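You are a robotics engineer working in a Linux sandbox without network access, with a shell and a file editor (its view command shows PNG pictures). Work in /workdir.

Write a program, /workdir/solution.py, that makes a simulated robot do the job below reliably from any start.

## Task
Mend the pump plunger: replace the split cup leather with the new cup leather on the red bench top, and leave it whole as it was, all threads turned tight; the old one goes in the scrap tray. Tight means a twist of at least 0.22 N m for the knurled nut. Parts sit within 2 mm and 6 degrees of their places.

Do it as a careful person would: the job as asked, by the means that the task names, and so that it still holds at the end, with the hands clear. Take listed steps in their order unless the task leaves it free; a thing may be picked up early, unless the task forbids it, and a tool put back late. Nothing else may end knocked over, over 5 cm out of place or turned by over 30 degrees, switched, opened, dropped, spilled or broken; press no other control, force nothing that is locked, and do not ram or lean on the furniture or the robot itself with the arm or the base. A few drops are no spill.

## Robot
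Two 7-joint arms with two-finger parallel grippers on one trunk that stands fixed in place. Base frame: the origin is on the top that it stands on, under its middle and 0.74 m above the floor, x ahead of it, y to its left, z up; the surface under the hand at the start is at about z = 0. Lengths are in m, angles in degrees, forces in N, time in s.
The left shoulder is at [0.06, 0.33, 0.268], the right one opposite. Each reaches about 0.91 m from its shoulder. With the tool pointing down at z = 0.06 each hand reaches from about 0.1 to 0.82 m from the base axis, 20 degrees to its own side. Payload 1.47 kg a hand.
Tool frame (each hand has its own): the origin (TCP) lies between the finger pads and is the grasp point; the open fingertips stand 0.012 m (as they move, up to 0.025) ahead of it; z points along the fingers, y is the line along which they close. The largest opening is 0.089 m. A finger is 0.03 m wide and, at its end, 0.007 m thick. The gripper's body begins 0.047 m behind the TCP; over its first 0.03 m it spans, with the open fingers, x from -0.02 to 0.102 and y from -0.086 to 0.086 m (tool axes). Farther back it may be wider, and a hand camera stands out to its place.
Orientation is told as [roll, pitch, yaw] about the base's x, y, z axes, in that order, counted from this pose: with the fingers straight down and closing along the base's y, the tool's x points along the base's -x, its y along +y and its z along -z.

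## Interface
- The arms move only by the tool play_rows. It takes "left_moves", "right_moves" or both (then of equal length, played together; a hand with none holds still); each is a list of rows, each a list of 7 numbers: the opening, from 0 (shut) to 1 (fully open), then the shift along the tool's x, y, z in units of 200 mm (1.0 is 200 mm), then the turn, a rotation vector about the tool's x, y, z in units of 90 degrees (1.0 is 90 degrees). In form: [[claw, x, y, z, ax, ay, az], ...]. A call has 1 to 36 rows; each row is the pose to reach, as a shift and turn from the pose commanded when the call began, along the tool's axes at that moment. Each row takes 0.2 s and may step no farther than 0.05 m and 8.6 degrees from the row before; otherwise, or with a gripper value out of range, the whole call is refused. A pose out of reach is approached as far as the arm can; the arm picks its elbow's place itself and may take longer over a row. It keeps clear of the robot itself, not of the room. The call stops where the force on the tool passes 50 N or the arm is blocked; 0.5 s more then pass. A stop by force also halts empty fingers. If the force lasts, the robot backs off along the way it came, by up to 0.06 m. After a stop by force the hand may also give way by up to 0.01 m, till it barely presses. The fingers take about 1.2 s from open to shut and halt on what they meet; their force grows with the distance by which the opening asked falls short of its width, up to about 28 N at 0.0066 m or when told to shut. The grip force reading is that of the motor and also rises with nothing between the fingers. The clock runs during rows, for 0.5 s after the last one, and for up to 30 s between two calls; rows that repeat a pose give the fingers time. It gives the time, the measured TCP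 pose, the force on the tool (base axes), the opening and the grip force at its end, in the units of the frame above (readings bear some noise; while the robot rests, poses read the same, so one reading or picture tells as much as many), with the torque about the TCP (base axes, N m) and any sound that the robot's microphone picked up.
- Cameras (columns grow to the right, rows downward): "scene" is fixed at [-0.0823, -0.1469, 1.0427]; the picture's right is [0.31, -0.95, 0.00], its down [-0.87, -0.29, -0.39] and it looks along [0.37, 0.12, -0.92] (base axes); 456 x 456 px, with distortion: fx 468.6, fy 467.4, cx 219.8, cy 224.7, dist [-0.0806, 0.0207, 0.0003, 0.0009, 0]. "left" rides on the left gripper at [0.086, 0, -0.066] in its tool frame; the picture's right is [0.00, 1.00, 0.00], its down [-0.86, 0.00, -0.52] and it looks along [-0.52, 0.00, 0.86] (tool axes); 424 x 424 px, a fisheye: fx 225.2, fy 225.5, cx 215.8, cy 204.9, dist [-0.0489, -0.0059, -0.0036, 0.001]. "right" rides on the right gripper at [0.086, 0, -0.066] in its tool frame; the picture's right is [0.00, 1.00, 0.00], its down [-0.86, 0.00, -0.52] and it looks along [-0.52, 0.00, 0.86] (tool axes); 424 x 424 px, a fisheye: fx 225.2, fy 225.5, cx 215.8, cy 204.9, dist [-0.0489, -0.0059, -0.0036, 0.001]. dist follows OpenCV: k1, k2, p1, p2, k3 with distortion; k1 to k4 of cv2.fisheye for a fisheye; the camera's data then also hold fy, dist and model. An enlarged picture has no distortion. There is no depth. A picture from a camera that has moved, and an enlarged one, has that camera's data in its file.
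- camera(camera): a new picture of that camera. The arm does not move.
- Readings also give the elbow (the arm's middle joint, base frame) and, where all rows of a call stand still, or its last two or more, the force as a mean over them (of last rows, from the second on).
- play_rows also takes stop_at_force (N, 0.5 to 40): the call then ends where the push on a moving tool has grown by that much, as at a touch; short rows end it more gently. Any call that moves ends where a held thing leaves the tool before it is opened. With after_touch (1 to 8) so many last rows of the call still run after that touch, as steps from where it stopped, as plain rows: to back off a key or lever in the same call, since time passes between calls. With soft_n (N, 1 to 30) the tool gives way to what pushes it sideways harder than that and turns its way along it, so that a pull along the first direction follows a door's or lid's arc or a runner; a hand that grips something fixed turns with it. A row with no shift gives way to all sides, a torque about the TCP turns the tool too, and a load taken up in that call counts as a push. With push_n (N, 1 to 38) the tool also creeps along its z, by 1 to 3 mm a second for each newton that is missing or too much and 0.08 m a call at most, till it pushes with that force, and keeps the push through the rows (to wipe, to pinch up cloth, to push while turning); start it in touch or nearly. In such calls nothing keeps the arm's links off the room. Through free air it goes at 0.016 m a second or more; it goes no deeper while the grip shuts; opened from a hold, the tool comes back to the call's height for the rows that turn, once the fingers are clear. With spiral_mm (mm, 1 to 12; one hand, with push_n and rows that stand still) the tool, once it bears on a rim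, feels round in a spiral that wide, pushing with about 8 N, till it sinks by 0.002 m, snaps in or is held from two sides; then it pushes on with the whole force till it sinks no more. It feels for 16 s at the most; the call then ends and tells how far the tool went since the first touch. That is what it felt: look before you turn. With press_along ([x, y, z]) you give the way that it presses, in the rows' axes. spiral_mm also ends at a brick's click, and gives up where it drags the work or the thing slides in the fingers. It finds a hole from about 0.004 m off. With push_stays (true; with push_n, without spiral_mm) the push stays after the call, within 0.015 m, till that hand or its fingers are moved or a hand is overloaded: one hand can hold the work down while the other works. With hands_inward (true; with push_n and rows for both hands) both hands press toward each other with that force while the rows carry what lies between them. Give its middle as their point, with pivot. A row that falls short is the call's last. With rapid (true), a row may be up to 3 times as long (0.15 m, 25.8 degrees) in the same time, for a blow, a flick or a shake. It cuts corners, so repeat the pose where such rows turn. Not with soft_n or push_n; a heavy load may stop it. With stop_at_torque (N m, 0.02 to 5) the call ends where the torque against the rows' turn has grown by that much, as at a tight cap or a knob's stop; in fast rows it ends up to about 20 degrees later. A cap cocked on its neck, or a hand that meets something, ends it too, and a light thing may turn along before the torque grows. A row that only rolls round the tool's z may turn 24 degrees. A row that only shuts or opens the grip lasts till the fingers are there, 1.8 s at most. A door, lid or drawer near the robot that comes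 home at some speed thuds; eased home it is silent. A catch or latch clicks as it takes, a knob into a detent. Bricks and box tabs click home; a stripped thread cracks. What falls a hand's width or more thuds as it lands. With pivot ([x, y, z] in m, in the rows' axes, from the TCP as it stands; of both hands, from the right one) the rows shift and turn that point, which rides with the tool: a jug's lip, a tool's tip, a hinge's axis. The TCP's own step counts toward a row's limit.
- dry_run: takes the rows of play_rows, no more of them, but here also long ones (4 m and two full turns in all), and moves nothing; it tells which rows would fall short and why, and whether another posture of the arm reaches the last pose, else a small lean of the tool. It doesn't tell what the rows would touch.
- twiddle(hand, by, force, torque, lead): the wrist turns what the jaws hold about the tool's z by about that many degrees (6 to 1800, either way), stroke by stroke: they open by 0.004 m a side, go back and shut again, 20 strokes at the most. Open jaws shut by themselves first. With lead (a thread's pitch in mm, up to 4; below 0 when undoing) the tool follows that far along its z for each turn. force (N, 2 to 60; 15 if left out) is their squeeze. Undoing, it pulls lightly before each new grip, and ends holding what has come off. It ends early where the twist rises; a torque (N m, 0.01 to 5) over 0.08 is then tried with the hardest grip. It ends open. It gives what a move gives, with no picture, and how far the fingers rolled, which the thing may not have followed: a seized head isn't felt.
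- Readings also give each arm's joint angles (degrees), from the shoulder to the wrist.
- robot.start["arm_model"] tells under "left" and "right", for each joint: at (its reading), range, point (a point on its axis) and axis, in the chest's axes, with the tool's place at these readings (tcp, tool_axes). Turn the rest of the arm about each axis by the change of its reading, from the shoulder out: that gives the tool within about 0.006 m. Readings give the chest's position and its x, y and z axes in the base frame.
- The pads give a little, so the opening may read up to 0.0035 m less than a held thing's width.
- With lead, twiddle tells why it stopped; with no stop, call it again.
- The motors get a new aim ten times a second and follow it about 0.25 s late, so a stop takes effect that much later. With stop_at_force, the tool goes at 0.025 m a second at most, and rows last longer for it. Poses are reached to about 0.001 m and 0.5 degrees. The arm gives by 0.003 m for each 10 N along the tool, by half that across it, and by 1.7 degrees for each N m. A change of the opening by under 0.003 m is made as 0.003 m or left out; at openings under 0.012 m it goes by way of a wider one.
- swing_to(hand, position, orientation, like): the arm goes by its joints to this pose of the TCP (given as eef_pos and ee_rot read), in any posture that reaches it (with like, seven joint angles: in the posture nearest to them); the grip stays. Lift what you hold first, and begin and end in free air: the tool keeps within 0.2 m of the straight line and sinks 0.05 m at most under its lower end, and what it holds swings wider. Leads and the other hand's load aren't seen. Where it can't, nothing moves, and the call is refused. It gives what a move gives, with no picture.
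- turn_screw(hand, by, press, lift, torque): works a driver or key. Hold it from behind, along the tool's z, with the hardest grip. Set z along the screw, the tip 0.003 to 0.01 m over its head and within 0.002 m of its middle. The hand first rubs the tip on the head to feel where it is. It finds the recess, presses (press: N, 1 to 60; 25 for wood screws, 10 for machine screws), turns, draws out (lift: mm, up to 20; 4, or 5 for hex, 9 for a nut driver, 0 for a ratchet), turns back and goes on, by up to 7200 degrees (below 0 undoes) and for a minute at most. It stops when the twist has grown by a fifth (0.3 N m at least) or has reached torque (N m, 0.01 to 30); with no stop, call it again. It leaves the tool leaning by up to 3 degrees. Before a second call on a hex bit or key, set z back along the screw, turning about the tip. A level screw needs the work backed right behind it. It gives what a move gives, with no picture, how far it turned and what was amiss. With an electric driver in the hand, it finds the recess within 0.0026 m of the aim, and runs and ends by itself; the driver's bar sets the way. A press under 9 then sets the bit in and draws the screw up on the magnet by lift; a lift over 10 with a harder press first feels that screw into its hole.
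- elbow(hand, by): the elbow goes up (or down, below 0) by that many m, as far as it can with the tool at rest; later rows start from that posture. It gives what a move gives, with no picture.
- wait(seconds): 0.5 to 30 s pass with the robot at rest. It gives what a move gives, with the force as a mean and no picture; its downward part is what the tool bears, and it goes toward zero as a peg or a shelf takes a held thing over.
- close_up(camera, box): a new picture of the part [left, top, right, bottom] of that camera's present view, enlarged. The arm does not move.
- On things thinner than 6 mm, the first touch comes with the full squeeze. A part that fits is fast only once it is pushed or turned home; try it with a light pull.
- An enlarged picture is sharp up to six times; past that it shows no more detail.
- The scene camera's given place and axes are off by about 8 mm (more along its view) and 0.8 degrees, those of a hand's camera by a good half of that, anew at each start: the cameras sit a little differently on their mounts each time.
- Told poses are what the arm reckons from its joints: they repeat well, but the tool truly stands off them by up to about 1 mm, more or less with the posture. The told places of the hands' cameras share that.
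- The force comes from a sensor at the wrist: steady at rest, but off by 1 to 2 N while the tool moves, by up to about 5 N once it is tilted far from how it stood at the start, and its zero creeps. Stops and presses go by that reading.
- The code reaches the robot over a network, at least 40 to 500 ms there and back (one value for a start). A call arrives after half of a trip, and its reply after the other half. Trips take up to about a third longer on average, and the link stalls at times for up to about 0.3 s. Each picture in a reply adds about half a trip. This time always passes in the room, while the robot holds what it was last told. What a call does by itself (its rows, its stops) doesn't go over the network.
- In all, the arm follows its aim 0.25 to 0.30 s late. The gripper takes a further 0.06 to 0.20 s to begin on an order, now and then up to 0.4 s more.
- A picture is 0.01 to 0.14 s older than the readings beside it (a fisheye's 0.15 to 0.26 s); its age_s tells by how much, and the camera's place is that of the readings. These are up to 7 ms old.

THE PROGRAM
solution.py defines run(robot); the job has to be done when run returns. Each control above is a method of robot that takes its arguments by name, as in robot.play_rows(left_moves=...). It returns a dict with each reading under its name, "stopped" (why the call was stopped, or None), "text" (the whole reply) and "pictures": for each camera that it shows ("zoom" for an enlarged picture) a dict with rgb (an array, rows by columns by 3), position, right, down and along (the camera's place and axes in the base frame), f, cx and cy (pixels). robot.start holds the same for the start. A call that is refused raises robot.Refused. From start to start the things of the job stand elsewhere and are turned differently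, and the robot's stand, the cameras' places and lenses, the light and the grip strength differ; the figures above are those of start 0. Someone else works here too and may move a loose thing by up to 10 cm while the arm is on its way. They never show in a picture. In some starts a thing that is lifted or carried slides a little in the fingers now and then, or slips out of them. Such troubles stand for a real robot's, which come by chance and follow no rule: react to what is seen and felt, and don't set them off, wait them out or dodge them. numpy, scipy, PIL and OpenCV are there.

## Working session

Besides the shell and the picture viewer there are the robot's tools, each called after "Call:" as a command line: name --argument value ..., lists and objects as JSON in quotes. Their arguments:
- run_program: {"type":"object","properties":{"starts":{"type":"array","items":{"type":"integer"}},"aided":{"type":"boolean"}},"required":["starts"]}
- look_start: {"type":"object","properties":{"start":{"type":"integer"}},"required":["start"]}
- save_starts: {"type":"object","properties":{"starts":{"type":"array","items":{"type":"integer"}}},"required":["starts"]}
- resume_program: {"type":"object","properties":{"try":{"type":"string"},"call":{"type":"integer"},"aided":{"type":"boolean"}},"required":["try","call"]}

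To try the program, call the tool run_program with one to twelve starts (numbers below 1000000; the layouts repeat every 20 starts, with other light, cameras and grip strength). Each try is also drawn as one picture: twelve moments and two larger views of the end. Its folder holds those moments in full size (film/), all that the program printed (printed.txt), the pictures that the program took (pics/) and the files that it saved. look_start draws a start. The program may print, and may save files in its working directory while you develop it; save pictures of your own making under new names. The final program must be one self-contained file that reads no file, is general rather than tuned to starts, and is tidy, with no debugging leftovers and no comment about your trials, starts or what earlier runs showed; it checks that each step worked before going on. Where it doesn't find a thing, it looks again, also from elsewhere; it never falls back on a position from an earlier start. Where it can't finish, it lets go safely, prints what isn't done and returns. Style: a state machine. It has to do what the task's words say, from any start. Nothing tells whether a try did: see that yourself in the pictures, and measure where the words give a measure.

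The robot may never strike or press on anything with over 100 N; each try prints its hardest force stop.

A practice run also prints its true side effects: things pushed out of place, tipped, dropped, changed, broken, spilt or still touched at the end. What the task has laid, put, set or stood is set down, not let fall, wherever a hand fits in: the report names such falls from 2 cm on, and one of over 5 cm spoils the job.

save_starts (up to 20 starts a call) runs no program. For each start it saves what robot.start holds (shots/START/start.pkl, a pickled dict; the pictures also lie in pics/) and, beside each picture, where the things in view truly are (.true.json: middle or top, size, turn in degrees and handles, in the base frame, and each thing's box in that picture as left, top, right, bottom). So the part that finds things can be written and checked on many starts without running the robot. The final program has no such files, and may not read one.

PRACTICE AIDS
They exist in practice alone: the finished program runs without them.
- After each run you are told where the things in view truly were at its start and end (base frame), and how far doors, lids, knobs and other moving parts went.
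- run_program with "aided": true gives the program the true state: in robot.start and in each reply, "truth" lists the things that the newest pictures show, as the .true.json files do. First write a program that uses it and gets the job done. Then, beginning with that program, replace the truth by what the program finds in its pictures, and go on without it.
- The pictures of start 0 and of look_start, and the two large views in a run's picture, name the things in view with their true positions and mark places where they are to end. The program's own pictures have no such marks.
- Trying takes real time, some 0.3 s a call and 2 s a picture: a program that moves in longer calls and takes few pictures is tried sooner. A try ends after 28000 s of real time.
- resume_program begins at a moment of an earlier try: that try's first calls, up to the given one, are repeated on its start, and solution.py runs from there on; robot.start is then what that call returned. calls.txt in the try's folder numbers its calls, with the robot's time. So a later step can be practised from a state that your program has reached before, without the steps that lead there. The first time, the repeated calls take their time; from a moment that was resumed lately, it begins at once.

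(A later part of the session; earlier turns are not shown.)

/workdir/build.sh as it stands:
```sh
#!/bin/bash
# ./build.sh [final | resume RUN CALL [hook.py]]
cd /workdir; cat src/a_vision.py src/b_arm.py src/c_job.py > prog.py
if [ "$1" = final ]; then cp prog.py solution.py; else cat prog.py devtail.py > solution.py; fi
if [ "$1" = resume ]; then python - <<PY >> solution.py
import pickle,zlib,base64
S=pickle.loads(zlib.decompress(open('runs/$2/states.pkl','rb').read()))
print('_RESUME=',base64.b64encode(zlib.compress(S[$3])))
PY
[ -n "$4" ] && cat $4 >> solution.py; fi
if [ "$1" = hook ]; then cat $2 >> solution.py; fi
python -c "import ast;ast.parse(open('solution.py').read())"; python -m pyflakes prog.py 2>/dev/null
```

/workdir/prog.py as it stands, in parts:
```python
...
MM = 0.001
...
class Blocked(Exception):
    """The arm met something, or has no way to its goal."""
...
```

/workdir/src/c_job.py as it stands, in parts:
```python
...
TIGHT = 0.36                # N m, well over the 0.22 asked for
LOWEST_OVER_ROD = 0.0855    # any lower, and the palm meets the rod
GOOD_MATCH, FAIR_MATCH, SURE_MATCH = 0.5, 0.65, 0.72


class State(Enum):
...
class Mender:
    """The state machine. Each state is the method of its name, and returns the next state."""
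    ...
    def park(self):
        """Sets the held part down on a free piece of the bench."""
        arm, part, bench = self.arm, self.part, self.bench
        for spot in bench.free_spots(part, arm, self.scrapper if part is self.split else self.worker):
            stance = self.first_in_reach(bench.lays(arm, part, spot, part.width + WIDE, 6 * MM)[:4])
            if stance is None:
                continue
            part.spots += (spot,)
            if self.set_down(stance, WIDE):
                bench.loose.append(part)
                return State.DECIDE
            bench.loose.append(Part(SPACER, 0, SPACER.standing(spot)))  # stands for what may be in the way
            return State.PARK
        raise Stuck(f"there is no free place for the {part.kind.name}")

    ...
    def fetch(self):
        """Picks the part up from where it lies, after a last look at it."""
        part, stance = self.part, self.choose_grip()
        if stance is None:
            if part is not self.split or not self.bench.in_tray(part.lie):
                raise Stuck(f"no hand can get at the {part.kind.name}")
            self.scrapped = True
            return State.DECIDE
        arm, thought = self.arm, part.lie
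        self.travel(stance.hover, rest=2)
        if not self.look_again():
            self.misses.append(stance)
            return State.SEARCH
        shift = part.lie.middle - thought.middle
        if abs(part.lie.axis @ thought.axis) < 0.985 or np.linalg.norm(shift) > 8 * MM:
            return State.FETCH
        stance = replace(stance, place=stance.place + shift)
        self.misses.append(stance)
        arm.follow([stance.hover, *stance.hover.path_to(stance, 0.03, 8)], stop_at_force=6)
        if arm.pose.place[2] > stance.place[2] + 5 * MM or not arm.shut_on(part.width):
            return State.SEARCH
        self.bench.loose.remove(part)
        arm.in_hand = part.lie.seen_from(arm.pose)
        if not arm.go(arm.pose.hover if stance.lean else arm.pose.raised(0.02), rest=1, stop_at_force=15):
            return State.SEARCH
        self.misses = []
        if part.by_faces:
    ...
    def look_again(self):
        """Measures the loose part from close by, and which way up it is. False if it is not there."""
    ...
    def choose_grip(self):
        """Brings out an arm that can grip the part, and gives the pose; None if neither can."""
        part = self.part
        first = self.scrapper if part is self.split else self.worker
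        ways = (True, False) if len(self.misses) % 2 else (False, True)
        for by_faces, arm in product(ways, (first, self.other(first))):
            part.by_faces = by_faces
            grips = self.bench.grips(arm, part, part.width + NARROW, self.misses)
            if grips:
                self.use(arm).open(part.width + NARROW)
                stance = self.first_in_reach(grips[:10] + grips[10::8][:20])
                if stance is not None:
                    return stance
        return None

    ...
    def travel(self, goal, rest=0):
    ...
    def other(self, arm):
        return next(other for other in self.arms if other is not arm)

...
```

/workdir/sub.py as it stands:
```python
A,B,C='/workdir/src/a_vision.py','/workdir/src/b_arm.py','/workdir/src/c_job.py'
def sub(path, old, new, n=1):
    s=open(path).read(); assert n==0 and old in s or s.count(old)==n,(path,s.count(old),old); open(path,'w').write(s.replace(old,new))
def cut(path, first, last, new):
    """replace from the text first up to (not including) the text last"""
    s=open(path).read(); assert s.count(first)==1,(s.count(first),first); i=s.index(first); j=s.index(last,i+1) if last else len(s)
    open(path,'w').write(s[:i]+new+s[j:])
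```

Call:
run_program --starts '[90012,90033,90054,90075,90096,90117,90138,90159,90160,90181,90202,90223]'

```text
start 90012: the program ran to its end; ended at 631 s after 305 calls; force stops 0; side effects: none; picture: runs/041_start90012/film.png
truly, at the start (base frame, m): cup leather middle [0.24, -0.012, 0.008], turned -149.0 degrees; brass spacer middle [0.32, -0.15, 0.085], turned -90.0 degrees; cup leather middle [0.32, -0.15, 0.094], turned -90.0 degrees; iron follower middle [0.32, -0.15, 0.109], turned -90.0 degrees; fibre washer middle [0.32, -0.15, 0.119], turned -90.0 degrees; knurled nut middle [0.32, -0.15, 0.129], turned -90.0 degrees; split cup leather middle [0.32, -0.15, 0.064], turned -90.0 degrees; plunger scrap top [0.33, -0.35, 0.004], turned -90.0 degrees; plunger leaflet middle [0.597, -0.185, 0.133], turned -73.0 degrees; scrap tray middle [0.33, -0.35, 0.014], turned -90.0 degrees
truly, at the end (base frame, m): cup leather middle [0.32, -0.15, 0.064], turned 175.0 degrees; brass spacer middle [0.32, -0.15, 0.085], turned -91.0 degrees; cup leather middle [0.32, -0.15, 0.094], turned -92.0 degrees; iron follower middle [0.321, -0.15, 0.109], turned -93.0 degrees; fibre washer middle [0.32, -0.149, 0.119], turned -93.0 degrees; knurled nut middle [0.32, -0.15, 0.129], turned 61.0 degrees; split cup leather middle [0.327, -0.342, 0.012], turned -127.0 degrees; plunger scrap top [0.33, -0.35, 0.004], turned -90.0 degrees; plunger leaflet middle [0.597, -0.185, 0.133], turned -73.0 degrees; scrap tray middle [0.33, -0.35, 0.014], turned -90.0 degrees
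The plunger is mended.

start 90033: the program ran to its end; ended at 614 s after 346 calls; force stops 0; side effects: none; picture: runs/041_start90033/film.png
truly, at the start (base frame, m): cup leather middle [0.208, 0.207, 0.008], turned -94.0 degrees; cup leather middle [0.22, 0.05, 0.094], turned -90.0 degrees; iron follower middle [0.22, 0.05, 0.109], turned -90.0 degrees; fibre washer middle [0.22, 0.05, 0.119], turned -90.0 degrees; knurled nut middle [0.22, 0.05, 0.129], turned -90.0 degrees; split cup leather middle [0.22, 0.05, 0.064], turned -90.0 degrees; plunger scrap top [0.23, -0.15, 0.004], turned -90.0 degrees; plunger leaflet middle [0.541, 0.226, 0.133], turned -80.0 degrees
truly, at the end (base frame, m): cup leather middle [0.22, 0.05, 0.064], turned -86.0 degrees; brass spacer middle [0.22, 0.05, 0.085], turned -92.0 degrees; cup leather middle [0.22, 0.05, 0.094], turned -94.0 degrees; iron follower middle [0.22, 0.05, 0.109], turned -105.0 degrees; fibre washer middle [0.22, 0.049, 0.119], turned -96.0 degrees; knurled nut middle [0.22, 0.05, 0.129], turned 62.0 degrees; split cup leather middle [0.225, -0.153, 0.012], turned -52.0 degrees; plunger scrap top [0.23, -0.15, 0.004], turned -90.0 degrees; scrap tray middle [0.23, -0.15, 0.014], turned -90.0 degrees; plunger leaflet middle [0.541, 0.226, 0.133], turned -80.0 degrees
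FETCH was hindered: a pose is out of reach
FETCH was hindered: a pose is out of reach
FETCH was hindered: a pose is out of reach
The plunger is mended.

start 90054: the program ran to its end; ended at 582 s after 331 calls; force stops 0; side effects: none; picture: runs/041_start90054/film.png
truly, at the start (base frame, m): cup leather middle [0.252, 0.153, 0.008], turned 45.0 degrees; brass spacer middle [0.27, -0.1, 0.085], turned -90.0 degrees; cup leather middle [0.27, -0.1, 0.094], turned -90.0 degrees; iron follower middle [0.27, -0.1, 0.109], turned -90.0 degrees; fibre washer middle [0.27, -0.1, 0.119], turned -90.0 degrees; knurled nut middle [0.27, -0.1, 0.129], turned -90.0 degrees; split cup leather middle [0.27, -0.1, 0.064], turned -90.0 degrees; plunger scrap top [0.28, -0.3, 0.004], turned -90.0 degrees; plunger leaflet middle [0.545, 0.023, 0.133], turned -73.0 degrees; scrap tray middle [0.28, -0.3, 0.014], turned -90.0 degrees
truly, at the end (base frame, m): cup leather middle [0.27, -0.1, 0.064], turned 23.0 degrees; brass spacer middle [0.27, -0.1, 0.085], turned -93.0 degrees; cup leather middle [0.27, -0.1, 0.094], turned -59.0 degrees; iron follower middle [0.27, -0.1, 0.109], turned -94.0 degrees; fibre washer middle [0.27, -0.099, 0.119], turned -97.0 degrees; knurled nut middle [0.27, -0.1, 0.129], turned 62.0 degrees; split cup leather middle [0.283, -0.303, 0.012], turned -141.0 degrees; plunger scrap top [0.28, -0.3, 0.004], turned -90.0 degrees; scrap tray middle [0.28, -0.3, 0.014], turned -90.0 degrees; plunger leaflet middle [0.545, 0.023, 0.133], turned -73.0 degrees
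The plunger is mended.

start 90075: the program ran to its end; ended at 643 s after 318 calls; force stops 0; side effects: none; picture: runs/041_start90075/film.png
truly, at the start (base frame, m): cup leather middle [0.222, 0.086, 0.008], turned -128.0 degrees; brass spacer middle [0.27, -0.1, 0.085], turned -90.0 degrees; cup leather middle [0.27, -0.1, 0.094], turned -90.0 degrees; iron follower middle [0.27, -0.1, 0.109], turned -90.0 degrees; fibre washer middle [0.27, -0.1, 0.119], turned -90.0 degrees; knurled nut middle [0.27, -0.1, 0.129], turned -90.0 degrees; split cup leather middle [0.27, -0.1, 0.064], turned -90.0 degrees; plunger scrap top [0.28, -0.3, 0.004], turned -90.0 degrees; plunger leaflet middle [0.496, -0.123, 0.133], turned -99.0 degrees; scrap tray middle [0.28, -0.3, 0.014], turned -90.0 degrees
truly, at the end (base frame, m): cup leather middle [0.27, -0.1, 0.064], turned -150.0 degrees; brass spacer middle [0.27, -0.1, 0.085], turned -92.0 degrees; cup leather middle [0.27, -0.1, 0.094], turned -103.0 degrees; iron follower middle [0.27, -0.1, 0.109], turned -91.0 degrees; fibre washer middle [0.271, -0.099, 0.119], turned -93.0 degrees; knurled nut middle [0.27, -0.1, 0.129], turned 65.0 degrees; split cup leather middle [0.278, -0.297, 0.012], turned -139.0 degrees; plunger scrap top [0.28, -0.3, 0.004], turned -90.0 degrees; plunger leaflet middle [0.496, -0.123, 0.133], turned -99.0 degrees; scrap tray middle [0.28, -0.3, 0.014], turned -90.0 degrees
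The plunger is mended.

start 90096: the program ran to its end; ended at 606 s after 340 calls; force stops 0; side effects: none; picture: runs/041_start90096/film.png
truly, at the start (base frame, m): cup leather middle [0.203, 0.236, 0.008], turned -39.0 degrees; brass spacer middle [0.262, 0.092, 0.085], turned -135.0 degrees; cup leather middle [0.262, 0.092, 0.094], turned -135.0 degrees; iron follower middle [0.262, 0.092, 0.109], turned -135.0 degrees; fibre washer middle [0.262, 0.092, 0.119], turned -135.0 degrees; knurled nut middle [0.262, 0.092, 0.129], turned -135.0 degrees; split cup leather middle [0.262, 0.092, 0.064], turned -135.0 degrees; plunger scrap top [0.127, -0.057, 0.004], turned -135.0 degrees; plunger leaflet middle [0.548, 0.005, 0.133], turned -150.0 degrees
truly, at the end (base frame, m): cup leather middle [0.261, 0.092, 0.064], turned -41.0 degrees; brass spacer middle [0.262, 0.092, 0.085], turned -133.0 degrees; cup leather middle [0.262, 0.093, 0.094], turned -131.0 degrees; iron follower middle [0.262, 0.092, 0.109], turned -138.0 degrees; fibre washer middle [0.262, 0.092, 0.119], turned -140.0 degrees; knurled nut middle [0.262, 0.092, 0.129], turned 62.0 degrees; split cup leather middle [0.127, -0.057, 0.012], turned 152.0 degrees; plunger scrap top [0.127, -0.057, 0.004], turned -135.0 degrees; scrap tray middle [0.127, -0.057, 0.014], turned -135.0 degrees; plunger leaflet middle [0.548, 0.005, 0.133], turned -150.0 degrees
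The plunger is mended.

start 90117: the program ran to its end; ended at 667 s after 359 calls; force stops 0; side effects: none; picture: runs/041_start90117/film.png
truly, at the start (base frame, m): cup leather middle [0.312, -0.06, 0.008], turned -161.0 degrees; brass spacer middle [0.22, -0.05, 0.085], turned -90.0 degrees; cup leather middle [0.22, -0.05, 0.094], turned -90.0 degrees; iron follower middle [0.22, -0.05, 0.109], turned -90.0 degrees; fibre washer middle [0.22, -0.05, 0.119], turned -90.0 degrees; knurled nut middle [0.22, -0.05, 0.129], turned -90.0 degrees; split cup leather middle [0.22, -0.05, 0.064], turned -90.0 degrees; plunger scrap top [0.23, -0.25, 0.004], turned -90.0 degrees; plunger leaflet middle [0.516, 0.01, 0.133], turned -84.0 degrees; scrap tray middle [0.23, -0.25, 0.014], turned -90.0 degrees
truly, at the end (base frame, m): cup leather middle [0.22, -0.05, 0.064], turned -109.0 degrees; brass spacer middle [0.22, -0.05, 0.085], turned -73.0 degrees; cup leather middle [0.22, -0.05, 0.094], turned -94.0 degrees; iron follower middle [0.22, -0.05, 0.109], turned -134.0 degrees; fibre washer middle [0.22, -0.049, 0.119], turned -98.0 degrees; knurled nut middle [0.22, -0.05, 0.129], turned 43.0 degrees; split cup leather middle [0.227, -0.257, 0.012], turned -143.0 degrees; plunger scrap top [0.23, -0.25, 0.004], turned -90.0 degrees; scrap tray middle [0.23, -0.25, 0.014], turned -90.0 degrees; plunger leaflet middle [0.516, 0.01, 0.133], turned -84.0 degrees
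The iron follower left the fingers.
The plunger is mended.

start 90138: the program ran to its end; ended at 621 s after 321 calls; force stops 0; side effects: none; picture: runs/041_start90138/film.png
truly, at the start (base frame, m): cup leather middle [0.225, 0.262, 0.008], turned 61.0 degrees; brass spacer middle [0.22, 0.1, 0.085], turned -90.0 degrees; cup leather middle [0.22, 0.1, 0.094], turned -90.0 degrees; iron follower middle [0.22, 0.1, 0.109], turned -90.0 degrees; fibre washer middle [0.22, 0.1, 0.119], turned -90.0 degrees; knurled nut middle [0.22, 0.1, 0.129], turned -90.0 degrees; split cup leather middle [0.22, 0.1, 0.064], turned -90.0 degrees; plunger scrap top [0.23, -0.1, 0.004], turned -90.0 degrees; plunger leaflet middle [0.528, 0.278, 0.133], turned -101.0 degrees; scrap tray middle [0.23, -0.1, 0.014], turned -90.0 degrees
truly, at the end (base frame, m): cup leather middle [0.22, 0.1, 0.064], turned 28.0 degrees; brass spacer middle [0.22, 0.099, 0.085], turned -89.0 degrees; cup leather middle [0.22, 0.1, 0.094], turned -103.0 degrees; iron follower middle [0.22, 0.1, 0.109], turned -89.0 degrees; fibre washer middle [0.22, 0.099, 0.119], turned -97.0 degrees; knurled nut middle [0.22, 0.1, 0.129], turned 67.0 degrees; split cup leather middle [0.232, -0.097, 0.012], turned -53.0 degrees; plunger scrap top [0.23, -0.1, 0.004], turned -90.0 degrees; scrap tray middle [0.23, -0.1, 0.014], turned -90.0 degrees; plunger leaflet middle [0.528, 0.278, 0.133], turned -101.0 degrees
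The brass spacer left the fingers.
The plunger is mended.

start 90159: the program ran to its end; ended at 603 s after 320 calls; force stops 0; side effects: none; picture: runs/041_start90159/film.png
truly, at the start (base frame, m): cup leather middle [0.471, 0.197, 0.008], turned 109.0 degrees; brass spacer middle [0.332, 0.163, 0.085], turned -135.0 degrees; cup leather middle [0.332, 0.163, 0.094], turned -135.0 degrees; iron follower middle [0.332, 0.163, 0.109], turned -135.0 degrees; fibre washer middle [0.332, 0.163, 0.119], turned -135.0 degrees; knurled nut middle [0.332, 0.163, 0.129], turned -135.0 degrees; split cup leather middle [0.332, 0.163, 0.064], turned -135.0 degrees; plunger scrap top [0.198, 0.014, 0.004], turned -135.0 degrees; plunger leaflet middle [0.58, 0.065, 0.133], turned -139.0 degrees; scrap tray middle [0.198, 0.014, 0.014], turned -135.0 degrees
truly, at the end (base frame, m): cup leather middle [0.332, 0.163, 0.064], turned 53.0 degrees; brass spacer middle [0.332, 0.163, 0.085], turned -137.0 degrees; cup leather middle [0.332, 0.163, 0.094], turned -148.0 degrees; iron follower middle [0.333, 0.163, 0.109], turned -141.0 degrees; fibre washer middle [0.333, 0.162, 0.119], turned -143.0 degrees; knurled nut middle [0.332, 0.163, 0.129], turned 28.0 degrees; split cup leather middle [0.199, 0.01, 0.012], turned -150.0 degrees; plunger scrap top [0.198, 0.014, 0.004], turned -135.0 degrees; plunger leaflet middle [0.58, 0.065, 0.133], turned -139.0 degrees; scrap tray middle [0.198, 0.014, 0.014], turned -135.0 degrees
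The plunger is mended.

start 90160: the program ran to its end; ended at 650 s after 362 calls; force stops 0; side effects: none; picture: runs/041_start90160/film.png
truly, at the start (base frame, m): cup leather middle [0.078, 0.111, 0.008], turned 87.0 degrees; brass spacer middle [0.22, -0.05, 0.085], turned -90.0 degrees; cup leather middle [0.22, -0.05, 0.094], turned -90.0 degrees; iron follower middle [0.22, -0.05, 0.109], turned -90.0 degrees; fibre washer middle [0.22, -0.05, 0.119], turned -90.0 degrees; knurled nut middle [0.22, -0.05, 0.129], turned -90.0 degrees; split cup leather middle [0.22, -0.05, 0.064], turned -90.0 degrees; plunger scrap top [0.23, -0.25, 0.004], turned -90.0 degrees; plunger leaflet middle [0.501, 0.054, 0.133], turned -97.0 degrees
truly, at the end (base frame, m): cup leather middle [0.22, -0.05, 0.064], turned 99.0 degrees; brass spacer middle [0.22, -0.05, 0.085], turned -91.0 degrees; cup leather middle [0.22, -0.05, 0.094], turned -93.0 degrees; iron follower middle [0.22, -0.05, 0.109], turned -94.0 degrees; fibre washer middle [0.221, -0.049, 0.119], turned -96.0 degrees; knurled nut middle [0.22, -0.05, 0.129], turned 50.0 degrees; split cup leather middle [0.233, -0.248, 0.012], turned 32.0 degrees; plunger scrap top [0.23, -0.25, 0.004], turned -90.0 degrees; scrap tray middle [0.23, -0.25, 0.014], turned -90.0 degrees; plunger leaflet middle [0.501, 0.054, 0.133], turned -97.0 degrees
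SCRAP was hindered: a pose is out of reach
The plunger is mended.

start 90181: the program ran to its end; ended at 605 s after 328 calls; force stops 0; side effects: none; picture: runs/041_start90181/film.png
truly, at the start (base frame, m): cup leather middle [0.357, 0.334, 0.008], turned -137.0 degrees; brass spacer middle [0.332, 0.163, 0.085], turned -135.0 degrees; cup leather middle [0.332, 0.163, 0.094], turned -135.0 degrees; iron follower middle [0.332, 0.163, 0.109], turned -135.0 degrees; fibre washer middle [0.332, 0.163, 0.119], turned -135.0 degrees; knurled nut middle [0.332, 0.163, 0.129], turned -135.0 degrees; split cup leather middle [0.332, 0.163, 0.064], turned -135.0 degrees; plunger scrap top [0.198, 0.014, 0.004], turned -135.0 degrees; plunger leaflet middle [0.57, 0.079, 0.133], turned -120.0 degrees; scrap tray middle [0.198, 0.014, 0.014], turned -135.0 degrees
truly, at the end (base frame, m): cup leather middle [0.332, 0.163, 0.064], turned -131.0 degrees; brass spacer middle [0.332, 0.163, 0.085], turned -136.0 degrees; cup leather middle [0.333, 0.163, 0.094], turned -88.0 degrees; iron follower middle [0.333, 0.162, 0.109], turned -114.0 degrees; fibre washer middle [0.333, 0.162, 0.119], turned -141.0 degrees; knurled nut middle [0.332, 0.163, 0.129], turned 14.0 degrees; split cup leather middle [0.196, 0.015, 0.012], turned -150.0 degrees; plunger scrap top [0.198, 0.014, 0.004], turned -135.0 degrees; plunger leaflet middle [0.57, 0.079, 0.133], turned -120.0 degrees; scrap tray middle [0.198, 0.014, 0.014], turned -135.0 degrees
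The plunger is mended.

start 90202: the program ran to its end; ended at 578 s after 284 calls; force stops 0; side effects: none; picture: runs/041_start90202/film.png
truly, at the start (base frame, m): cup leather middle [0.271, 0.262, 0.008], turned -90.0 degrees; brass spacer middle [0.403, 0.234, 0.085], turned -135.0 degrees; cup leather middle [0.403, 0.234, 0.094], turned -135.0 degrees; iron follower middle [0.403, 0.234, 0.109], turned -135.0 degrees; fibre washer middle [0.403, 0.234, 0.119], turned -135.0 degrees; knurled nut middle [0.403, 0.234, 0.129], turned -135.0 degrees; split cup leather middle [0.403, 0.234, 0.064], turned -135.0 degrees; plunger scrap top [0.269, 0.085, 0.004], turned -135.0 degrees; plunger leaflet middle [0.575, 0.071, 0.133], turned -133.0 degrees; scrap tray middle [0.269, 0.085, 0.014], turned -135.0 degrees
truly, at the end (base frame, m): cup leather middle [0.403, 0.234, 0.064], turned -149.0 degrees; brass spacer middle [0.403, 0.233, 0.085], turned -141.0 degrees; cup leather middle [0.403, 0.233, 0.094], turned -138.0 degrees; iron follower middle [0.404, 0.234, 0.109], turned -138.0 degrees; fibre washer middle [0.404, 0.234, 0.119], turned -140.0 degrees; knurled nut middle [0.403, 0.234, 0.129], turned 19.0 degrees; split cup leather middle [0.271, 0.087, 0.012], turned -169.0 degrees; plunger scrap top [0.269, 0.085, 0.004], turned -135.0 degrees; plunger leaflet middle [0.575, 0.071, 0.133], turned -133.0 degrees; scrap tray middle [0.269, 0.085, 0.014], turned -135.0 degrees
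The plunger is mended.

start 90223: the program ran to its end; ended at 611 s after 318 calls; force stops 0; side effects: none; picture: runs/041_start90223/film.png
truly, at the start (base frame, m): cup leather middle [0.193, 0.142, 0.008], turned -172.0 degrees; brass spacer middle [0.17, 0.0, 0.085], turned -90.0 degrees; cup leather middle [0.17, 0.0, 0.094], turned -90.0 degrees; iron follower middle [0.17, 0.0, 0.109], turned -90.0 degrees; fibre washer middle [0.17, 0.0, 0.119], turned -90.0 degrees; knurled nut middle [0.17, 0.0, 0.129], turned -90.0 degrees; split cup leather middle [0.17, 0.0, 0.064], turned -90.0 degrees; plunger scrap top [0.18, -0.2, 0.004], turned -90.0 degrees; plunger leaflet middle [0.49, 0.012, 0.133], turned -105.0 degrees; scrap tray middle [0.18, -0.2, 0.014], turned -90.0 degrees
truly, at the end (base frame, m): cup leather middle [0.17, 0.0, 0.064], turned 154.0 degrees; brass spacer middle [0.17, 0.0, 0.085], turned -92.0 degrees; cup leather middle [0.17, 0.0, 0.094], turned -94.0 degrees; iron follower middle [0.17, 0.0, 0.109], turned -93.0 degrees; fibre washer middle [0.17, 0.0, 0.119], turned -116.0 degrees; knurled nut middle [0.17, 0.0, 0.129], turned 66.0 degrees; split cup leather middle [0.181, -0.198, 0.012], turned -114.0 degrees; plunger scrap top [0.18, -0.2, 0.004], turned -90.0 degrees; scrap tray middle [0.18, -0.2, 0.014], turned -90.0 degrees; plunger leaflet middle [0.49, 0.012, 0.133], turned -105.0 degrees
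The plunger is mended.
```

```bash
cd /workdir; ls runs/041_start90033; head -c 1500 runs/041_start90033/calls.txt; grep -n -i "reach" runs/041_start90033/calls.txt | cut -c1-300 | head -20
```

```text
calls.txt
film
film.png
pics
printed.txt
solution.py
1 1.0 s play_rows
2 2.0 s play_rows
3 3.8 s swing_to
4 5.1 s swing_to
5 5.2 s camera
6 5.3 s camera
7 6.8 s close_up
8 8.2 s play_rows
9 13.9 s swing_to
10 14.0 s dry_run
11 19.4 s play_rows
12 20.3 s elbow
13 20.4 s close_up
14 21.4 s dry_run
15 25.4 s play_rows
16 26.7 s elbow
17 26.8 s close_up
18 27.2 s dry_run
19 30.6 s play_rows
20 30.6 s close_up
21 31.1 s dry_run
22 34.5 s play_rows
23 34.6 s close_up
24 35.0 s dry_run
25 38.8 s play_rows
26 38.9 s close_up
27 39.3 s dry_run
28 40.9 s play_rows
29 41.8 s elbow
30 41.9 s close_up
31 42.5 s dry_run
32 44.1 s play_rows
33 44.1 s close_up
34 46.6 s play_rows
35 49.9 s swing_to
36 53.0 s swing_to
37 53.1 s dry_run
38 56.3 s play_rows
39 56.3 s close_up
40 57.3 s dry_run
41 61.3 s play_rows
42 61.4 s close_up
43 61.8 s dry_run
44 65.2 s play_rows
45 65.2 s close_up
46 65.6 s dry_run
47 69.0 s play_rows
48 69.1 s close_up
49 69.6 s dry_run
50 73.4 s play_rows
51 73.5 s close_up
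52 73.9 s dry_run
53 75.5 s play_rows
54 75.6 s close_up
55 76.2 s dry_run
56 77.7 s play_rows
57 77.8 s close_up
58 80.1 s play_rows
59 80.2 s camera
60 81.6 s play_rows
61 85.4 s play_rows
62 87.3 s play_rows
63 88.1 s play_rows
64 90.0 s play_rows
65 90.8 s play_rows
66 93.2 s play_rows
67 94.4 s play_rows
68 95.2 s play_rows
69 97.5 s play_rows
70 98.9 s play_rows
71 99.7 s play_rows
72 102.1 s play_rows
73 103.3 s play_rows
74 104.1 s play_rows
75 106.5 s play_rows
76 108.4 s play_rows
77 109.2 s play_rows
78 111.7 s play_rows
79 113.1 s play_row
```

View /workdir/runs/041_start90033/film.png

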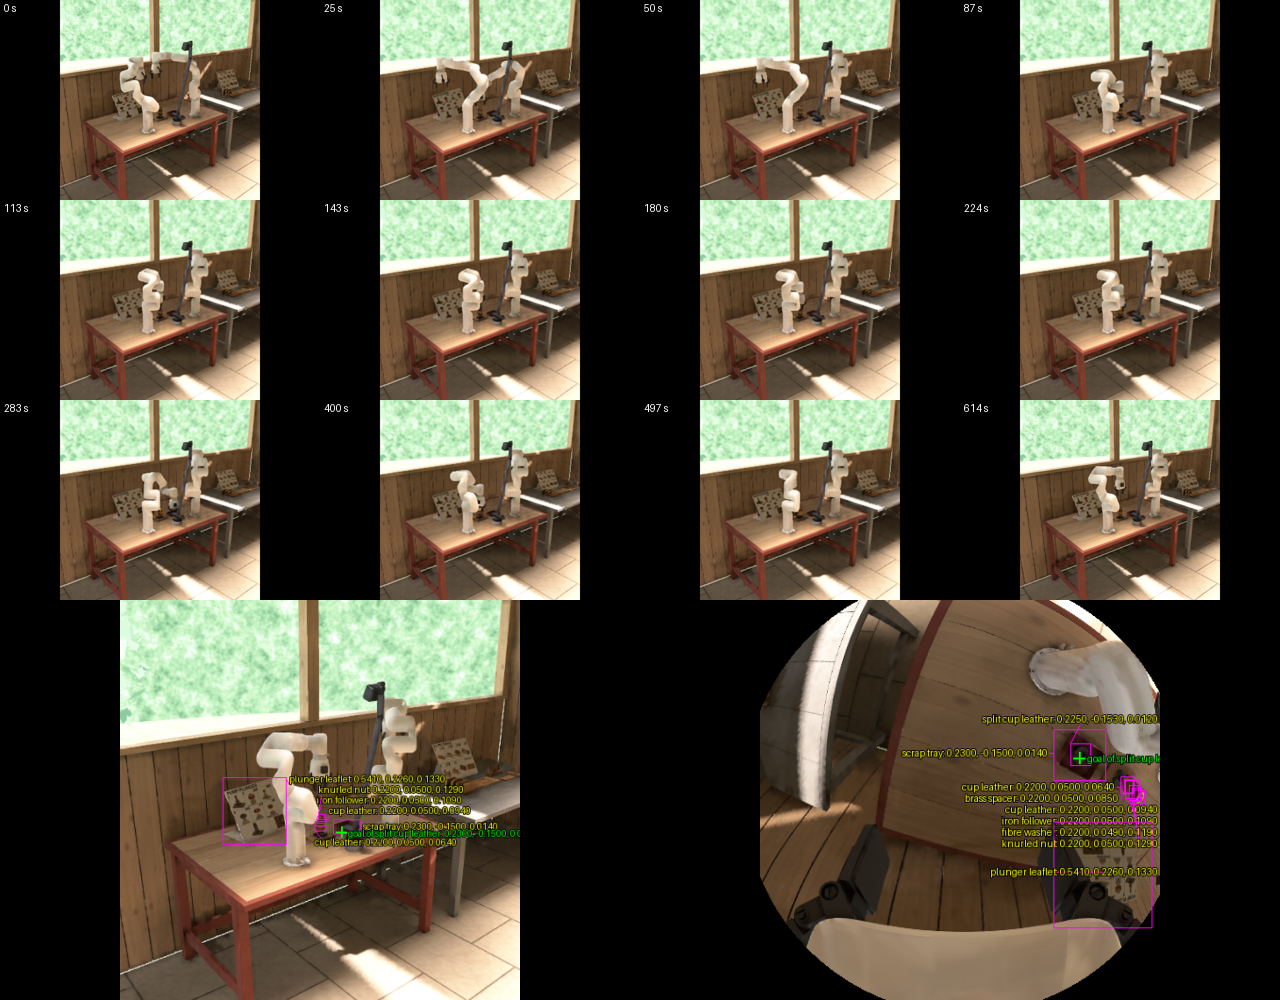

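```bash
cd /workdir; ./build.sh; cat lg.sh; cat devtail.py | head -80
```

```text
#!/bin/bash
# lg.sh RUN FROM TO  (call numbers)
awk -v a=$2 -v b=$3 '{ if ($1 ~ /^[0-9]+$/) n=$1; if (n>=a && n<=b) print }' /workdir/runs/$1/log.txt | sed 's/ j\[[^]]*\]//; s/, /,/g; s/  */ /g' | cut -c1-${4:-190}


# ======== development logging ========
import pickle as _pk, traceback as _tb, time as _tm
_RESUME=None; _HOOK=None; _LOG=[]; _F=[None]
def _w(*a): print(*a,file=_F[0],flush=True)
class _Proxy:
    def __init__(s,r): s.r=r; s.start=r.start; s.Refused=r.Refused; s.truth=r.start.get('truth'); s.n=0
    def __getattr__(s,name):
        def f(**kw):
            s.n+=1
            try: r=getattr(s.r,name)(**kw)
            except s.Refused as e: _w(s.n,name,'REFUSED',e); _LOG.append((name,kw,{'refused':str(e)})); raise
            _LOG.append((name,kw,r))
            h=kw.get('hand') or kw.get('camera') or ('left' if 'left_moves' in kw else 'right')
            if r.get('truth'): s.truth=r['truth']
            if name=='dry_run': _w('  ',s.n,'dry',r['text'][:110].replace('\n',' ')); return r
            if 'time' not in r: _w('  ',s.n,name); return r
            x=[l[:110] for l in r['text'].split('\n') if 'heard' in l or 'out of reach' in l]
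            m=_M[0]; T=''
            if m is not None and m.part is not None and r.get('truth'):
                c=[t for t in r['truth'] if t['name']==m.part.kind.name and (t['name']!='cup leather' or True)]
                if c: t=min(c,key=lambda t:np.linalg.norm(np.array(t['centre'])-r[h+'_eef_pos'])); T=f"T{t['centre']} y{t['yaw']:.0f} t{t['tilt']}"
            g={k:v for k,v in kw.items() if k.startswith('stop')}
            _w(f"  {s.n} [{r['time']}] {'' if name=='play_rows' else name[:5]} {h[0]} p{r[h+'_eef_pos']} r{r[h+'_ee_rot']} F{r[h+'_ft_force']} Mz{r[h+'_moment'][2]} g{r[h+'_finger_gap']} j{[round(j) for j in r[h+'_joint angles']]} {T} {list(g.values()) or ''} {'STOP'+r['stopped'][14:18] if 'as far along' in (r['stopped'] or '') else (r['stopped'] or '')[:110]} {x or ''}")
            return r
        return f
_M=[None]; _FITS=[]
def _wrap(name):
    f=globals()[name]
    def g(view,kind,foot,*a,**k):
        out=f(view,kind,foot,*a,**k)
        if out[1]>0.5 or name!='fit_loose': _w('    FIT',name[4:],kind.name,np.round(out[0].middle*1e3,1).tolist(),'t',round(np.degrees(np.arccos(out[0].axis[2]))),'az',round(bearing(out[0].axis)),'exp',np.round(foot.middle*1e3,1).tolist(),'m',round(out[1],2),'c',round(colour_match(view,kind,out[0]),2))
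        _FITS.append((_M[0].robot.n,name,kind.name,out[0].numbers,out[1],view.position.copy(),view.axes.copy(),view.tool_axes,view.tcp,view.bench_hue,view.n)); return out
    globals()[name]=g
for _n in [n for n in list(globals()) if n.startswith('fit_') and n!='fit_part']: _wrap(_n)
_vo=Arm.view_of
def _v(self,p):
    v=_vo(self,p); v.n=self.robot.n; return v
Arm.view_of=_v
_cal=calibrate
def calibrate(v,p):
    o=_cal(v,p); _w('    CAL',np.round(o[0],2),np.round(o[1]*1e3,2),round(o[2],2)); return o
_go=Arm.follow
def _g(self,goal,*a,**k):
    o=_go(self,goal,*a,**k); e=(self.place()-self.pose.place)*1e3; r=unit(self.pose.place[:2]-self.shoulder)
    _F[0].seek(_F[0].tell()-1); _w(f" E r{e[:2]@r:.1f} t{e[1]*r[0]-e[0]*r[1]:.1f} z{e[2]:.1f}"); return o
Arm.follow=_g
_STATES={}
_CL={c.__name__:c for c in (Part,Kind,Pose,Arm,View,State,Lie,Bench)}
class _P(_pk.Pickler):
    def persistent_id(s,o):
        if isinstance(o,_Proxy): return 'robot'
        if isinstance(o,Kind): return 'K'+[n for n,v in globals().items() if v is o][0]
        if isinstance(o,type) and o.__name__ in _CL and _CL[o.__name__] is o: return 'C'+o.__name__
class _U(_pk.Unpickler):
    def persistent_load(s,p): return s.robot if p=='robot' else globals()[p[1:]]
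def _dump(m,state):
    import io; b=io.BytesIO()
    keep=[(a,a.reply) for a in m.arms]
    for a in m.arms: a.reply={k:v for k,v in a.reply.items() if k not in('pictures','arm_model','truth')}
    _P(b).dump((state.name,{k:v for k,v in m.__dict__.items() if k!='visits'})); _STATES[m.robot.n]=b.getvalue()
    for a,r in keep: a.reply=r
_step=Mender.step
def _st(self,state):
    _w(state.name,self.part.kind.name if self.part else '','@',self.robot.n); _dump(self,state); return _step(self,state)
Mender.step=_st
def run(robot):
    _F[0]=open('log.txt','w'); p=_Proxy(robot); t0=_tm.time()
    try:
        if _RESUME:
            import io,zlib,base64
            u=_U(io.BytesIO(zlib.decompress(base64.b64decode(_RESUME)))); u.robot=p; name,dd=u.load()
            m=Mender.__new__(Mender); m.__dict__.update(dd); m.visits={}; _M[0]=m; p.n=0
            if _HOOK: _HOOK(m,State[name])
            else: m.run(State[name])
        else:
            m=Mender(p); _M[0]=m; m.run()
    except Exception: print(_tb.format_exc()[-900:]); _w(_tb.format_exc())
    _w('END real',round(_tm.time()-t0))
```

Call:
run_program --starts '[90033]' --aided true

```text
start 90033: the program ran to its end; ended at 552 s after 310 calls; force stops 0; side effects: none; picture: runs/042_start90033/film.png
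truly, at the start (base frame, m): cup leather middle [0.208, 0.207, 0.008], turned -94.0 degrees; cup leather middle [0.22, 0.05, 0.094], turned -90.0 degrees; iron follower middle [0.22, 0.05, 0.109], turned -90.0 degrees; fibre washer middle [0.22, 0.05, 0.119], turned -90.0 degrees; knurled nut middle [0.22, 0.05, 0.129], turned -90.0 degrees; split cup leather middle [0.22, 0.05, 0.064], turned -90.0 degrees; plunger scrap top [0.23, -0.15, 0.004], turned -90.0 degrees; plunger leaflet middle [0.541, 0.226, 0.133], turned -80.0 degrees
truly, at the end (base frame, m): cup leather middle [0.22, 0.05, 0.064], turned -124.0 degrees; brass spacer middle [0.22, 0.05, 0.085], turned -92.0 degrees; cup leather middle [0.22, 0.05, 0.094], turned -102.0 degrees; iron follower middle [0.22, 0.05, 0.109], turned -103.0 degrees; fibre washer middle [0.22, 0.05, 0.119], turned -94.0 degrees; knurled nut middle [0.22, 0.05, 0.129], turned 64.0 degrees; split cup leather middle [0.226, -0.152, 0.012], turned -51.0 degrees; plunger scrap top [0.23, -0.15, 0.004], turned -90.0 degrees; scrap tray middle [0.23, -0.15, 0.014], turned -90.0 degrees; plunger leaflet middle [0.541, 0.226, 0.133], turned -80.0 degrees
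The plunger is mended.
```

```bash
cd /workdir; grep -n "^[A-Z_]* .*@" runs/042_start90033/log.txt | sed -n 14,30p | cut -d: -f2 | tr '\n' ';'; echo; awk 'NR>=165 && NR<=245' runs/041_start90033/calls.txt | sed 's/ s / /; s/play_rows/P/; s/dry_run/d/; s/close_up/c/' | tr '\n' ';'
```

```text
PARK cup leather @ 139;DECIDE cup leather @ 144;LIFT_OFF brass spacer @ 144;PARK brass spacer @ 149;DECIDE brass spacer @ 154;LIFT_OFF split cup leather @ 154;SCRAP split cup leather @ 159;DECIDE split cup leather @ 169;FETCH cup leather @ 169;FIT cup leather @ 175;DECIDE cup leather @ 184;FETCH brass spacer @ 184;FIT brass spacer @ 191;DECIDE brass spacer @ 199;FETCH cup leather @ 199;FIT cup leather @ 206;DECIDE cup leather @ 216;
165 285.3 P;166 285.3 d;167 287.1 P;168 288.0 elbow;169 288.1 camera;170 288.4 c;171 288.7 d;172 293.3 P;173 293.4 c;174 294.6 P;175 300.2 P;176 301.6 P;177 301.6 d;178 303.2 P;179 303.3 camera;180 303.7 c;181 305.3 P;182 305.4 d;183 309.1 P;184 309.1 c;185 310.5 P;186 316.0 P;187 317.4 P;188 317.5 d;189 322.1 P;190 322.1 camera;191 322.5 c;192 324.1 P;193 324.1 d;194 331.1 P;195 331.2 c;196 332.5 P;197 338.0 P;198 339.4 P;199 339.4 d;200 341.2 P;201 341.3 camera;202 341.7 c;203 343.3 P;204 343.4 d;205 348.9 P;206 349.0 c;207 353.0 P;208 354.8 P;209 356.3 P;210 356.4 c;211 360.5 P;212 361.8 elbow;213 369.6 P;214 372.0 P;215 373.2 P;216 374.4 P;217 375.6 P;218 375.6 c;219 377.1 P;220 377.2 d;221 380.4 P;222 381.3 elbow;223 381.4 c;224 384.7 P;225 386.6 P;226 388.2 P;227 388.2 c;228 392.6 P;229 400.4 P;230 403.4 P;231 404.6 P;232 405.8 P;233 407.0 P;234 407.1 c;235 408.7 P;236 408.8 d;237 412.4 P;238 412.4 c;239 415.7 P;240 417.6 P;241 419.2 P;242 419.3 c;243 423.7 P;244 431.8 P;245 432.9 P;
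```

```bash
cd /workdir; awk -v a=168 -v b=178 '{ if ($1 ~ /^[0-9]+$/) n=$1; if (n>=a && n<=b) print }' runs/042_start90033/log.txt | cut -c1-230
cat > solution.py <<'E'
def run(robot):
    s = robot.start
    print(s["text"][:900])
    print({k: s[k] for k in s if k.startswith("left")})
E
```

```text
   168 camera
   169 close_up
    FIT level split cup leather [226.3, -153.1, 12.1] t 0 az -18 exp [226.0, -153.0, 12.0] m 0.82 c 0.98
DECIDE split cup leather @ 169
FETCH cup leather @ 169
   170 dry every row is in reach
  171 [294.4]  l p[0.2081, 0.2042, 0.0794] r[0.0, 0.0, 149.6] F[0.2, -0.2, 0.2] Mz-0.01 g0.0656 j[51, -50, -16, 181, -17, 49, 20] T[0.208, 0.207, 0.008] y-94 t0    E r-0.2 t0.2 z-0.0
   172 close_up
    FIT level cup leather [208.9, 206.3, 8.3] t 0 az -18 exp [208.2, 203.9, 8.0] m 0.84 c 1.0
    FIT level cup leather [210.6, 206.1, 8.0] t 180 az 57 exp [208.2, 203.9, 8.0] m 0.29 c 1.0
  173 [298.7]  l p[0.2093, 0.2068, 0.0245] r[0.1, 0.0, 149.6] F[0.2, -0.2, 0.6] Mz0.01 g0.0656 j[87, -61, -78, 178, -77, 61, 54] T[0.208, 0.207, 0.008] y-94 t0 [6]   E r-0.0 t0.6 z0.1
  174 [300.6]  l p[0.209, 0.2066, 0.0244] r[0.1, 0.0, 149.6] F[-0.1, -0.3, 0.9] Mz0.0 g0.0537 j[87, -61, -78, 178, -77, 61, 54] T[0.208, 0.206, 0.008] y-94 t0   
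  175 [302.2]  l p[0.2091, 0.2068, 0.0443] r[0.1, 0.0, 149.6] F[0.0, -0.2, 0.2] Mz0.0 g0.0537 j[84, -65, -70, 178, -70, 66, 52] T[0.208, 0.207, 0.028] y-94 t0 [15]   E r-0.2 t0.5 z-0.1
FIT cup leather @ 175
   176 close_up
    FIT held cup leather [209.2, 206.6, 27.7] t 0 az 41 exp [209.1, 206.8, 27.9] m 0.81 c 1.0
  177 [306.3]  l p[0.2205, 0.0496, 0.1712] r[0.1, 0.2, 119.6] F[0.0, -0.3, 0.1] Mz-0.01 g0.0537 j[126, -50, -58, 148, -44, 70, 36] T[0.22, 0.05, 0.155] y-124 t0    E r0.1 t0.2 z-0.4
  178 [307.8] elbow l p[0.2202, 0.0495, 0.1712] r[0.0, 0.0, 119.5] F[0.1, -0.2, 0.3] Mz0.0 g0.0537 j[77, -26, -16, 151, -9, 55, 7] T[0.22, 0.05, 0.155] y-124 t0   ['left hand out of reach, approached as far as the arm can: row 1']
```

Call:
resume_program --try "041_start90033" --call 175 --aided true

```text
start 90033: the program ran to its end; ended at 300 s after 0 calls; force stops 0; side effects: none; picture: runs/043_start90033/film.png
truly, at the start (base frame, m): cup leather middle [0.208, 0.207, 0.008], turned -94.0 degrees; cup leather middle [0.22, 0.05, 0.094], turned -90.0 degrees; iron follower middle [0.22, 0.05, 0.109], turned -90.0 degrees; fibre washer middle [0.22, 0.05, 0.119], turned -90.0 degrees; knurled nut middle [0.22, 0.05, 0.129], turned -90.0 degrees; split cup leather middle [0.22, 0.05, 0.064], turned -90.0 degrees; plunger scrap top [0.23, -0.15, 0.004], turned -90.0 degrees; plunger leaflet middle [0.541, 0.226, 0.133], turned -80.0 degrees
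truly, at the end (base frame, m): cup leather middle [0.208, 0.207, 0.008], turned -94.0 degrees; brass spacer middle [0.4, 0.01, 0.013], turned -73.0 degrees; cup leather middle [0.4, -0.09, 0.008], turned -81.0 degrees; iron follower middle [0.299, 0.17, 0.008], turned -14.0 degrees; fibre washer middle [0.32, -0.05, 0.002], turned -25.0 degrees; knurled nut middle [0.319, 0.05, 0.008], turned 25.0 degrees; split cup leather middle [0.225, -0.153, 0.012], turned -52.0 degrees; plunger scrap top [0.23, -0.15, 0.004], turned -90.0 degrees; plunger leaflet middle [0.541, 0.226, 0.133], turned -80.0 degrees; scrap tray middle [0.23, -0.15, 0.014], turned -90.0 degrees
time: 300.2
left_eef_pos: [0.209, 0.2066, 0.1992]
left_ee_rot: [-0.1, 0.0, 149.5]
left_ft_force: [0.2, -0.2, 0.1]
left_moment: [0.03, 0.02, 0.0]
left_finger_gap: 0.0656
left_gripper_force: 0.1
left_joint angles: [21.2, -63.9, 15.2, 165.2, 13.8, 78.2, -5.4]
left_elbow: [-0.1692, 0.404, 0.442]
right_eef_pos: [0.2519, -0.4907, 0.4396]
right_ee_rot: [-0.1, 0.2, 20.1]
right_ft_force: [0.2, -0.5, 0.5]
right_moment: [0.08, 0.04, 0.01]
right_finger_gap: 0.0889
right_gripper_force: 0.1
right_joint angles: [-42.2, -38.3, 1.3, 114.7, 0.6, 103.6, 118.9]
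right_elbow: [-0.0431, -0.2351, 0.5298]
left joints allow a turn about the tool's z of: [260.0, -150.0]
chest position: [0.0001, -0.0, 0.268]
chest axes: [[1.0, 0.0, 0.0], [0.0, 1.0, 0.0], [0.0, 0.0, 1.0]]
{'left_eef_pos': [0.209, 0.2066, 0.1992], 'left_ee_rot': [-0.1, 0.0, 149.5], 'left_ft_force': [0.2, -0.2, 0.1], 'left_moment': [0.03, 0.02, 0.0], 'left_finger_gap': 0.0656, 'left_gripper_force': 0.1, 'left_joint angles': [21.2, -63.9, 15.2, 165.2, 13.8, 78.2, -5.4], 'left_elbow': [-0.1692, 0.404, 0.442], "left joints allow a turn about the tool's z of": [260.0, -150.0]}
```

```bash
cd /workdir; rm -rf src_v3; cp -r src src_v3; cat > tmp/e1.py <<'E'
from sub import *
sub(C, '''        arm, thought = self.arm, part.lie
        self.travel(stance.hover, rest=2)
        if not self.look_again():
            self.misses.append(stance)
            return State.SEARCH
        shift = part.lie.middle - thought.middle
        if abs(part.lie.axis @ thought.axis) < 0.985 or np.linalg.norm(shift) > 8 * MM:
            return State.FETCH
        stance = replace(stance, place=stance.place + shift)
        self.misses.append(stance)
''', '''        arm, thought = self.arm, part.lie
        self.misses.append(stance)
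        self.travel(stance.hover, rest=2)
        if not self.look_again():
            return State.SEARCH
        shift = part.lie.middle - thought.middle
        if abs(part.lie.axis @ thought.axis) < 0.985 or np.linalg.norm(shift) > 8 * MM:
            self.misses.pop()
            return State.FETCH
        stance = replace(stance, place=stance.place + shift)
''')
sub(C, '''        """Brings out an arm that can grip the part, and gives the pose; None if neither can."""
        part = self.part
        first = self.scrapper if part is self.split else self.worker
''', '''        """Brings out an arm that can grip the part, and gives the pose; None if neither can. After misses, the
        kinds of grip take turns, and so do the arms."""
        part = self.part
        first = self.scrapper if part is self.split else self.worker
        if len(self.misses) // PATIENCE % 2:
            first = self.other(first)
''')
sub(C, '''        if stance is None:
            self.scrapper = self.other(arm)
''', '''        if stance is None or self.visits[State.SCRAP, part] % (PATIENCE + 1) == 0:
            self.scrapper = self.other(arm)
''')
sub(C, '''LOWEST_OVER_ROD = 0.0855    # any lower, and the palm meets the rod
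''', '''LOWEST_OVER_ROD = 0.0855    # any lower, and the palm meets the rod
PATIENCE = 4                # after so many failures of one arm, the other one is tried
''')
E
PYTHONPATH=. python tmp/e1.py; grep -n "misses" src/c_job.py
cat > hooks/balk.py <<'E'

# ======== hook: the first arm keeps being hindered ========
import random as _rd
_D=dict(rng=None,state=None,plan={},first={})
_step0=Mender.step
def _step1(self,state):
    if _D['rng'] is None: _D['rng']=_rd.Random(int(abs(sum(self.robot.start['left_eef_pos'])+7*sum(self.robot.start['right_eef_pos']))*1e5))
    _D['state']=state
    return _step0(self,state)
Mender.step=_step1
_travel=Mender.travel
def _travel1(self,goal,rest=0):
    st,part=_D['state'],self.part
    _travel(self,goal,rest)
    if st in (State.FETCH,State.SCRAP):
        key=(st,part)
        if key not in _D['plan']:
            _D['plan'][key]=PATIENCE if (st is State.SCRAP or part is self.new or (part is not self.split and _D['rng'].random()<0.15)) else 0
            if _D['plan'][key]: print('BALK',st.name,part.kind.name,self.arm.hand)
        if _D['plan'][key]>0:
            _D['plan'][key]-=1
            _D['first'][key]=True
            raise Blocked('')
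        if _D['first'].pop(key,None): print('  then',st.name,part.kind.name,self.arm.hand)
Mender.travel=_travel1
_print=print
def print(*a,**k):
    if not str(a[0]).endswith('hindered: '): _print(*a,**k)
E
./build.sh hook hooks/balk.py
```

```text
141:    def grips(self, arm, part, opening, misses):
142:        """Poses for gripping a loose part, best first; those like the misses come late."""
156:                            + sum(10 * (abs(wrap(centred.yaw - miss.yaw)) < 25) for miss in misses))
239:        self.misses = []        # grips that have failed on it
419:        self.misses.append(stance)
425:            self.misses.pop()
435:        self.misses = []
788:        """Brings out an arm that can grip the part, and gives the pose; None if neither can. After misses, the
792:        if len(self.misses) // PATIENCE % 2:
794:        ways = (True, False) if len(self.misses) % 2 else (False, True)
797:            grips = self.bench.grips(arm, part, part.width + NARROW, self.misses)
```

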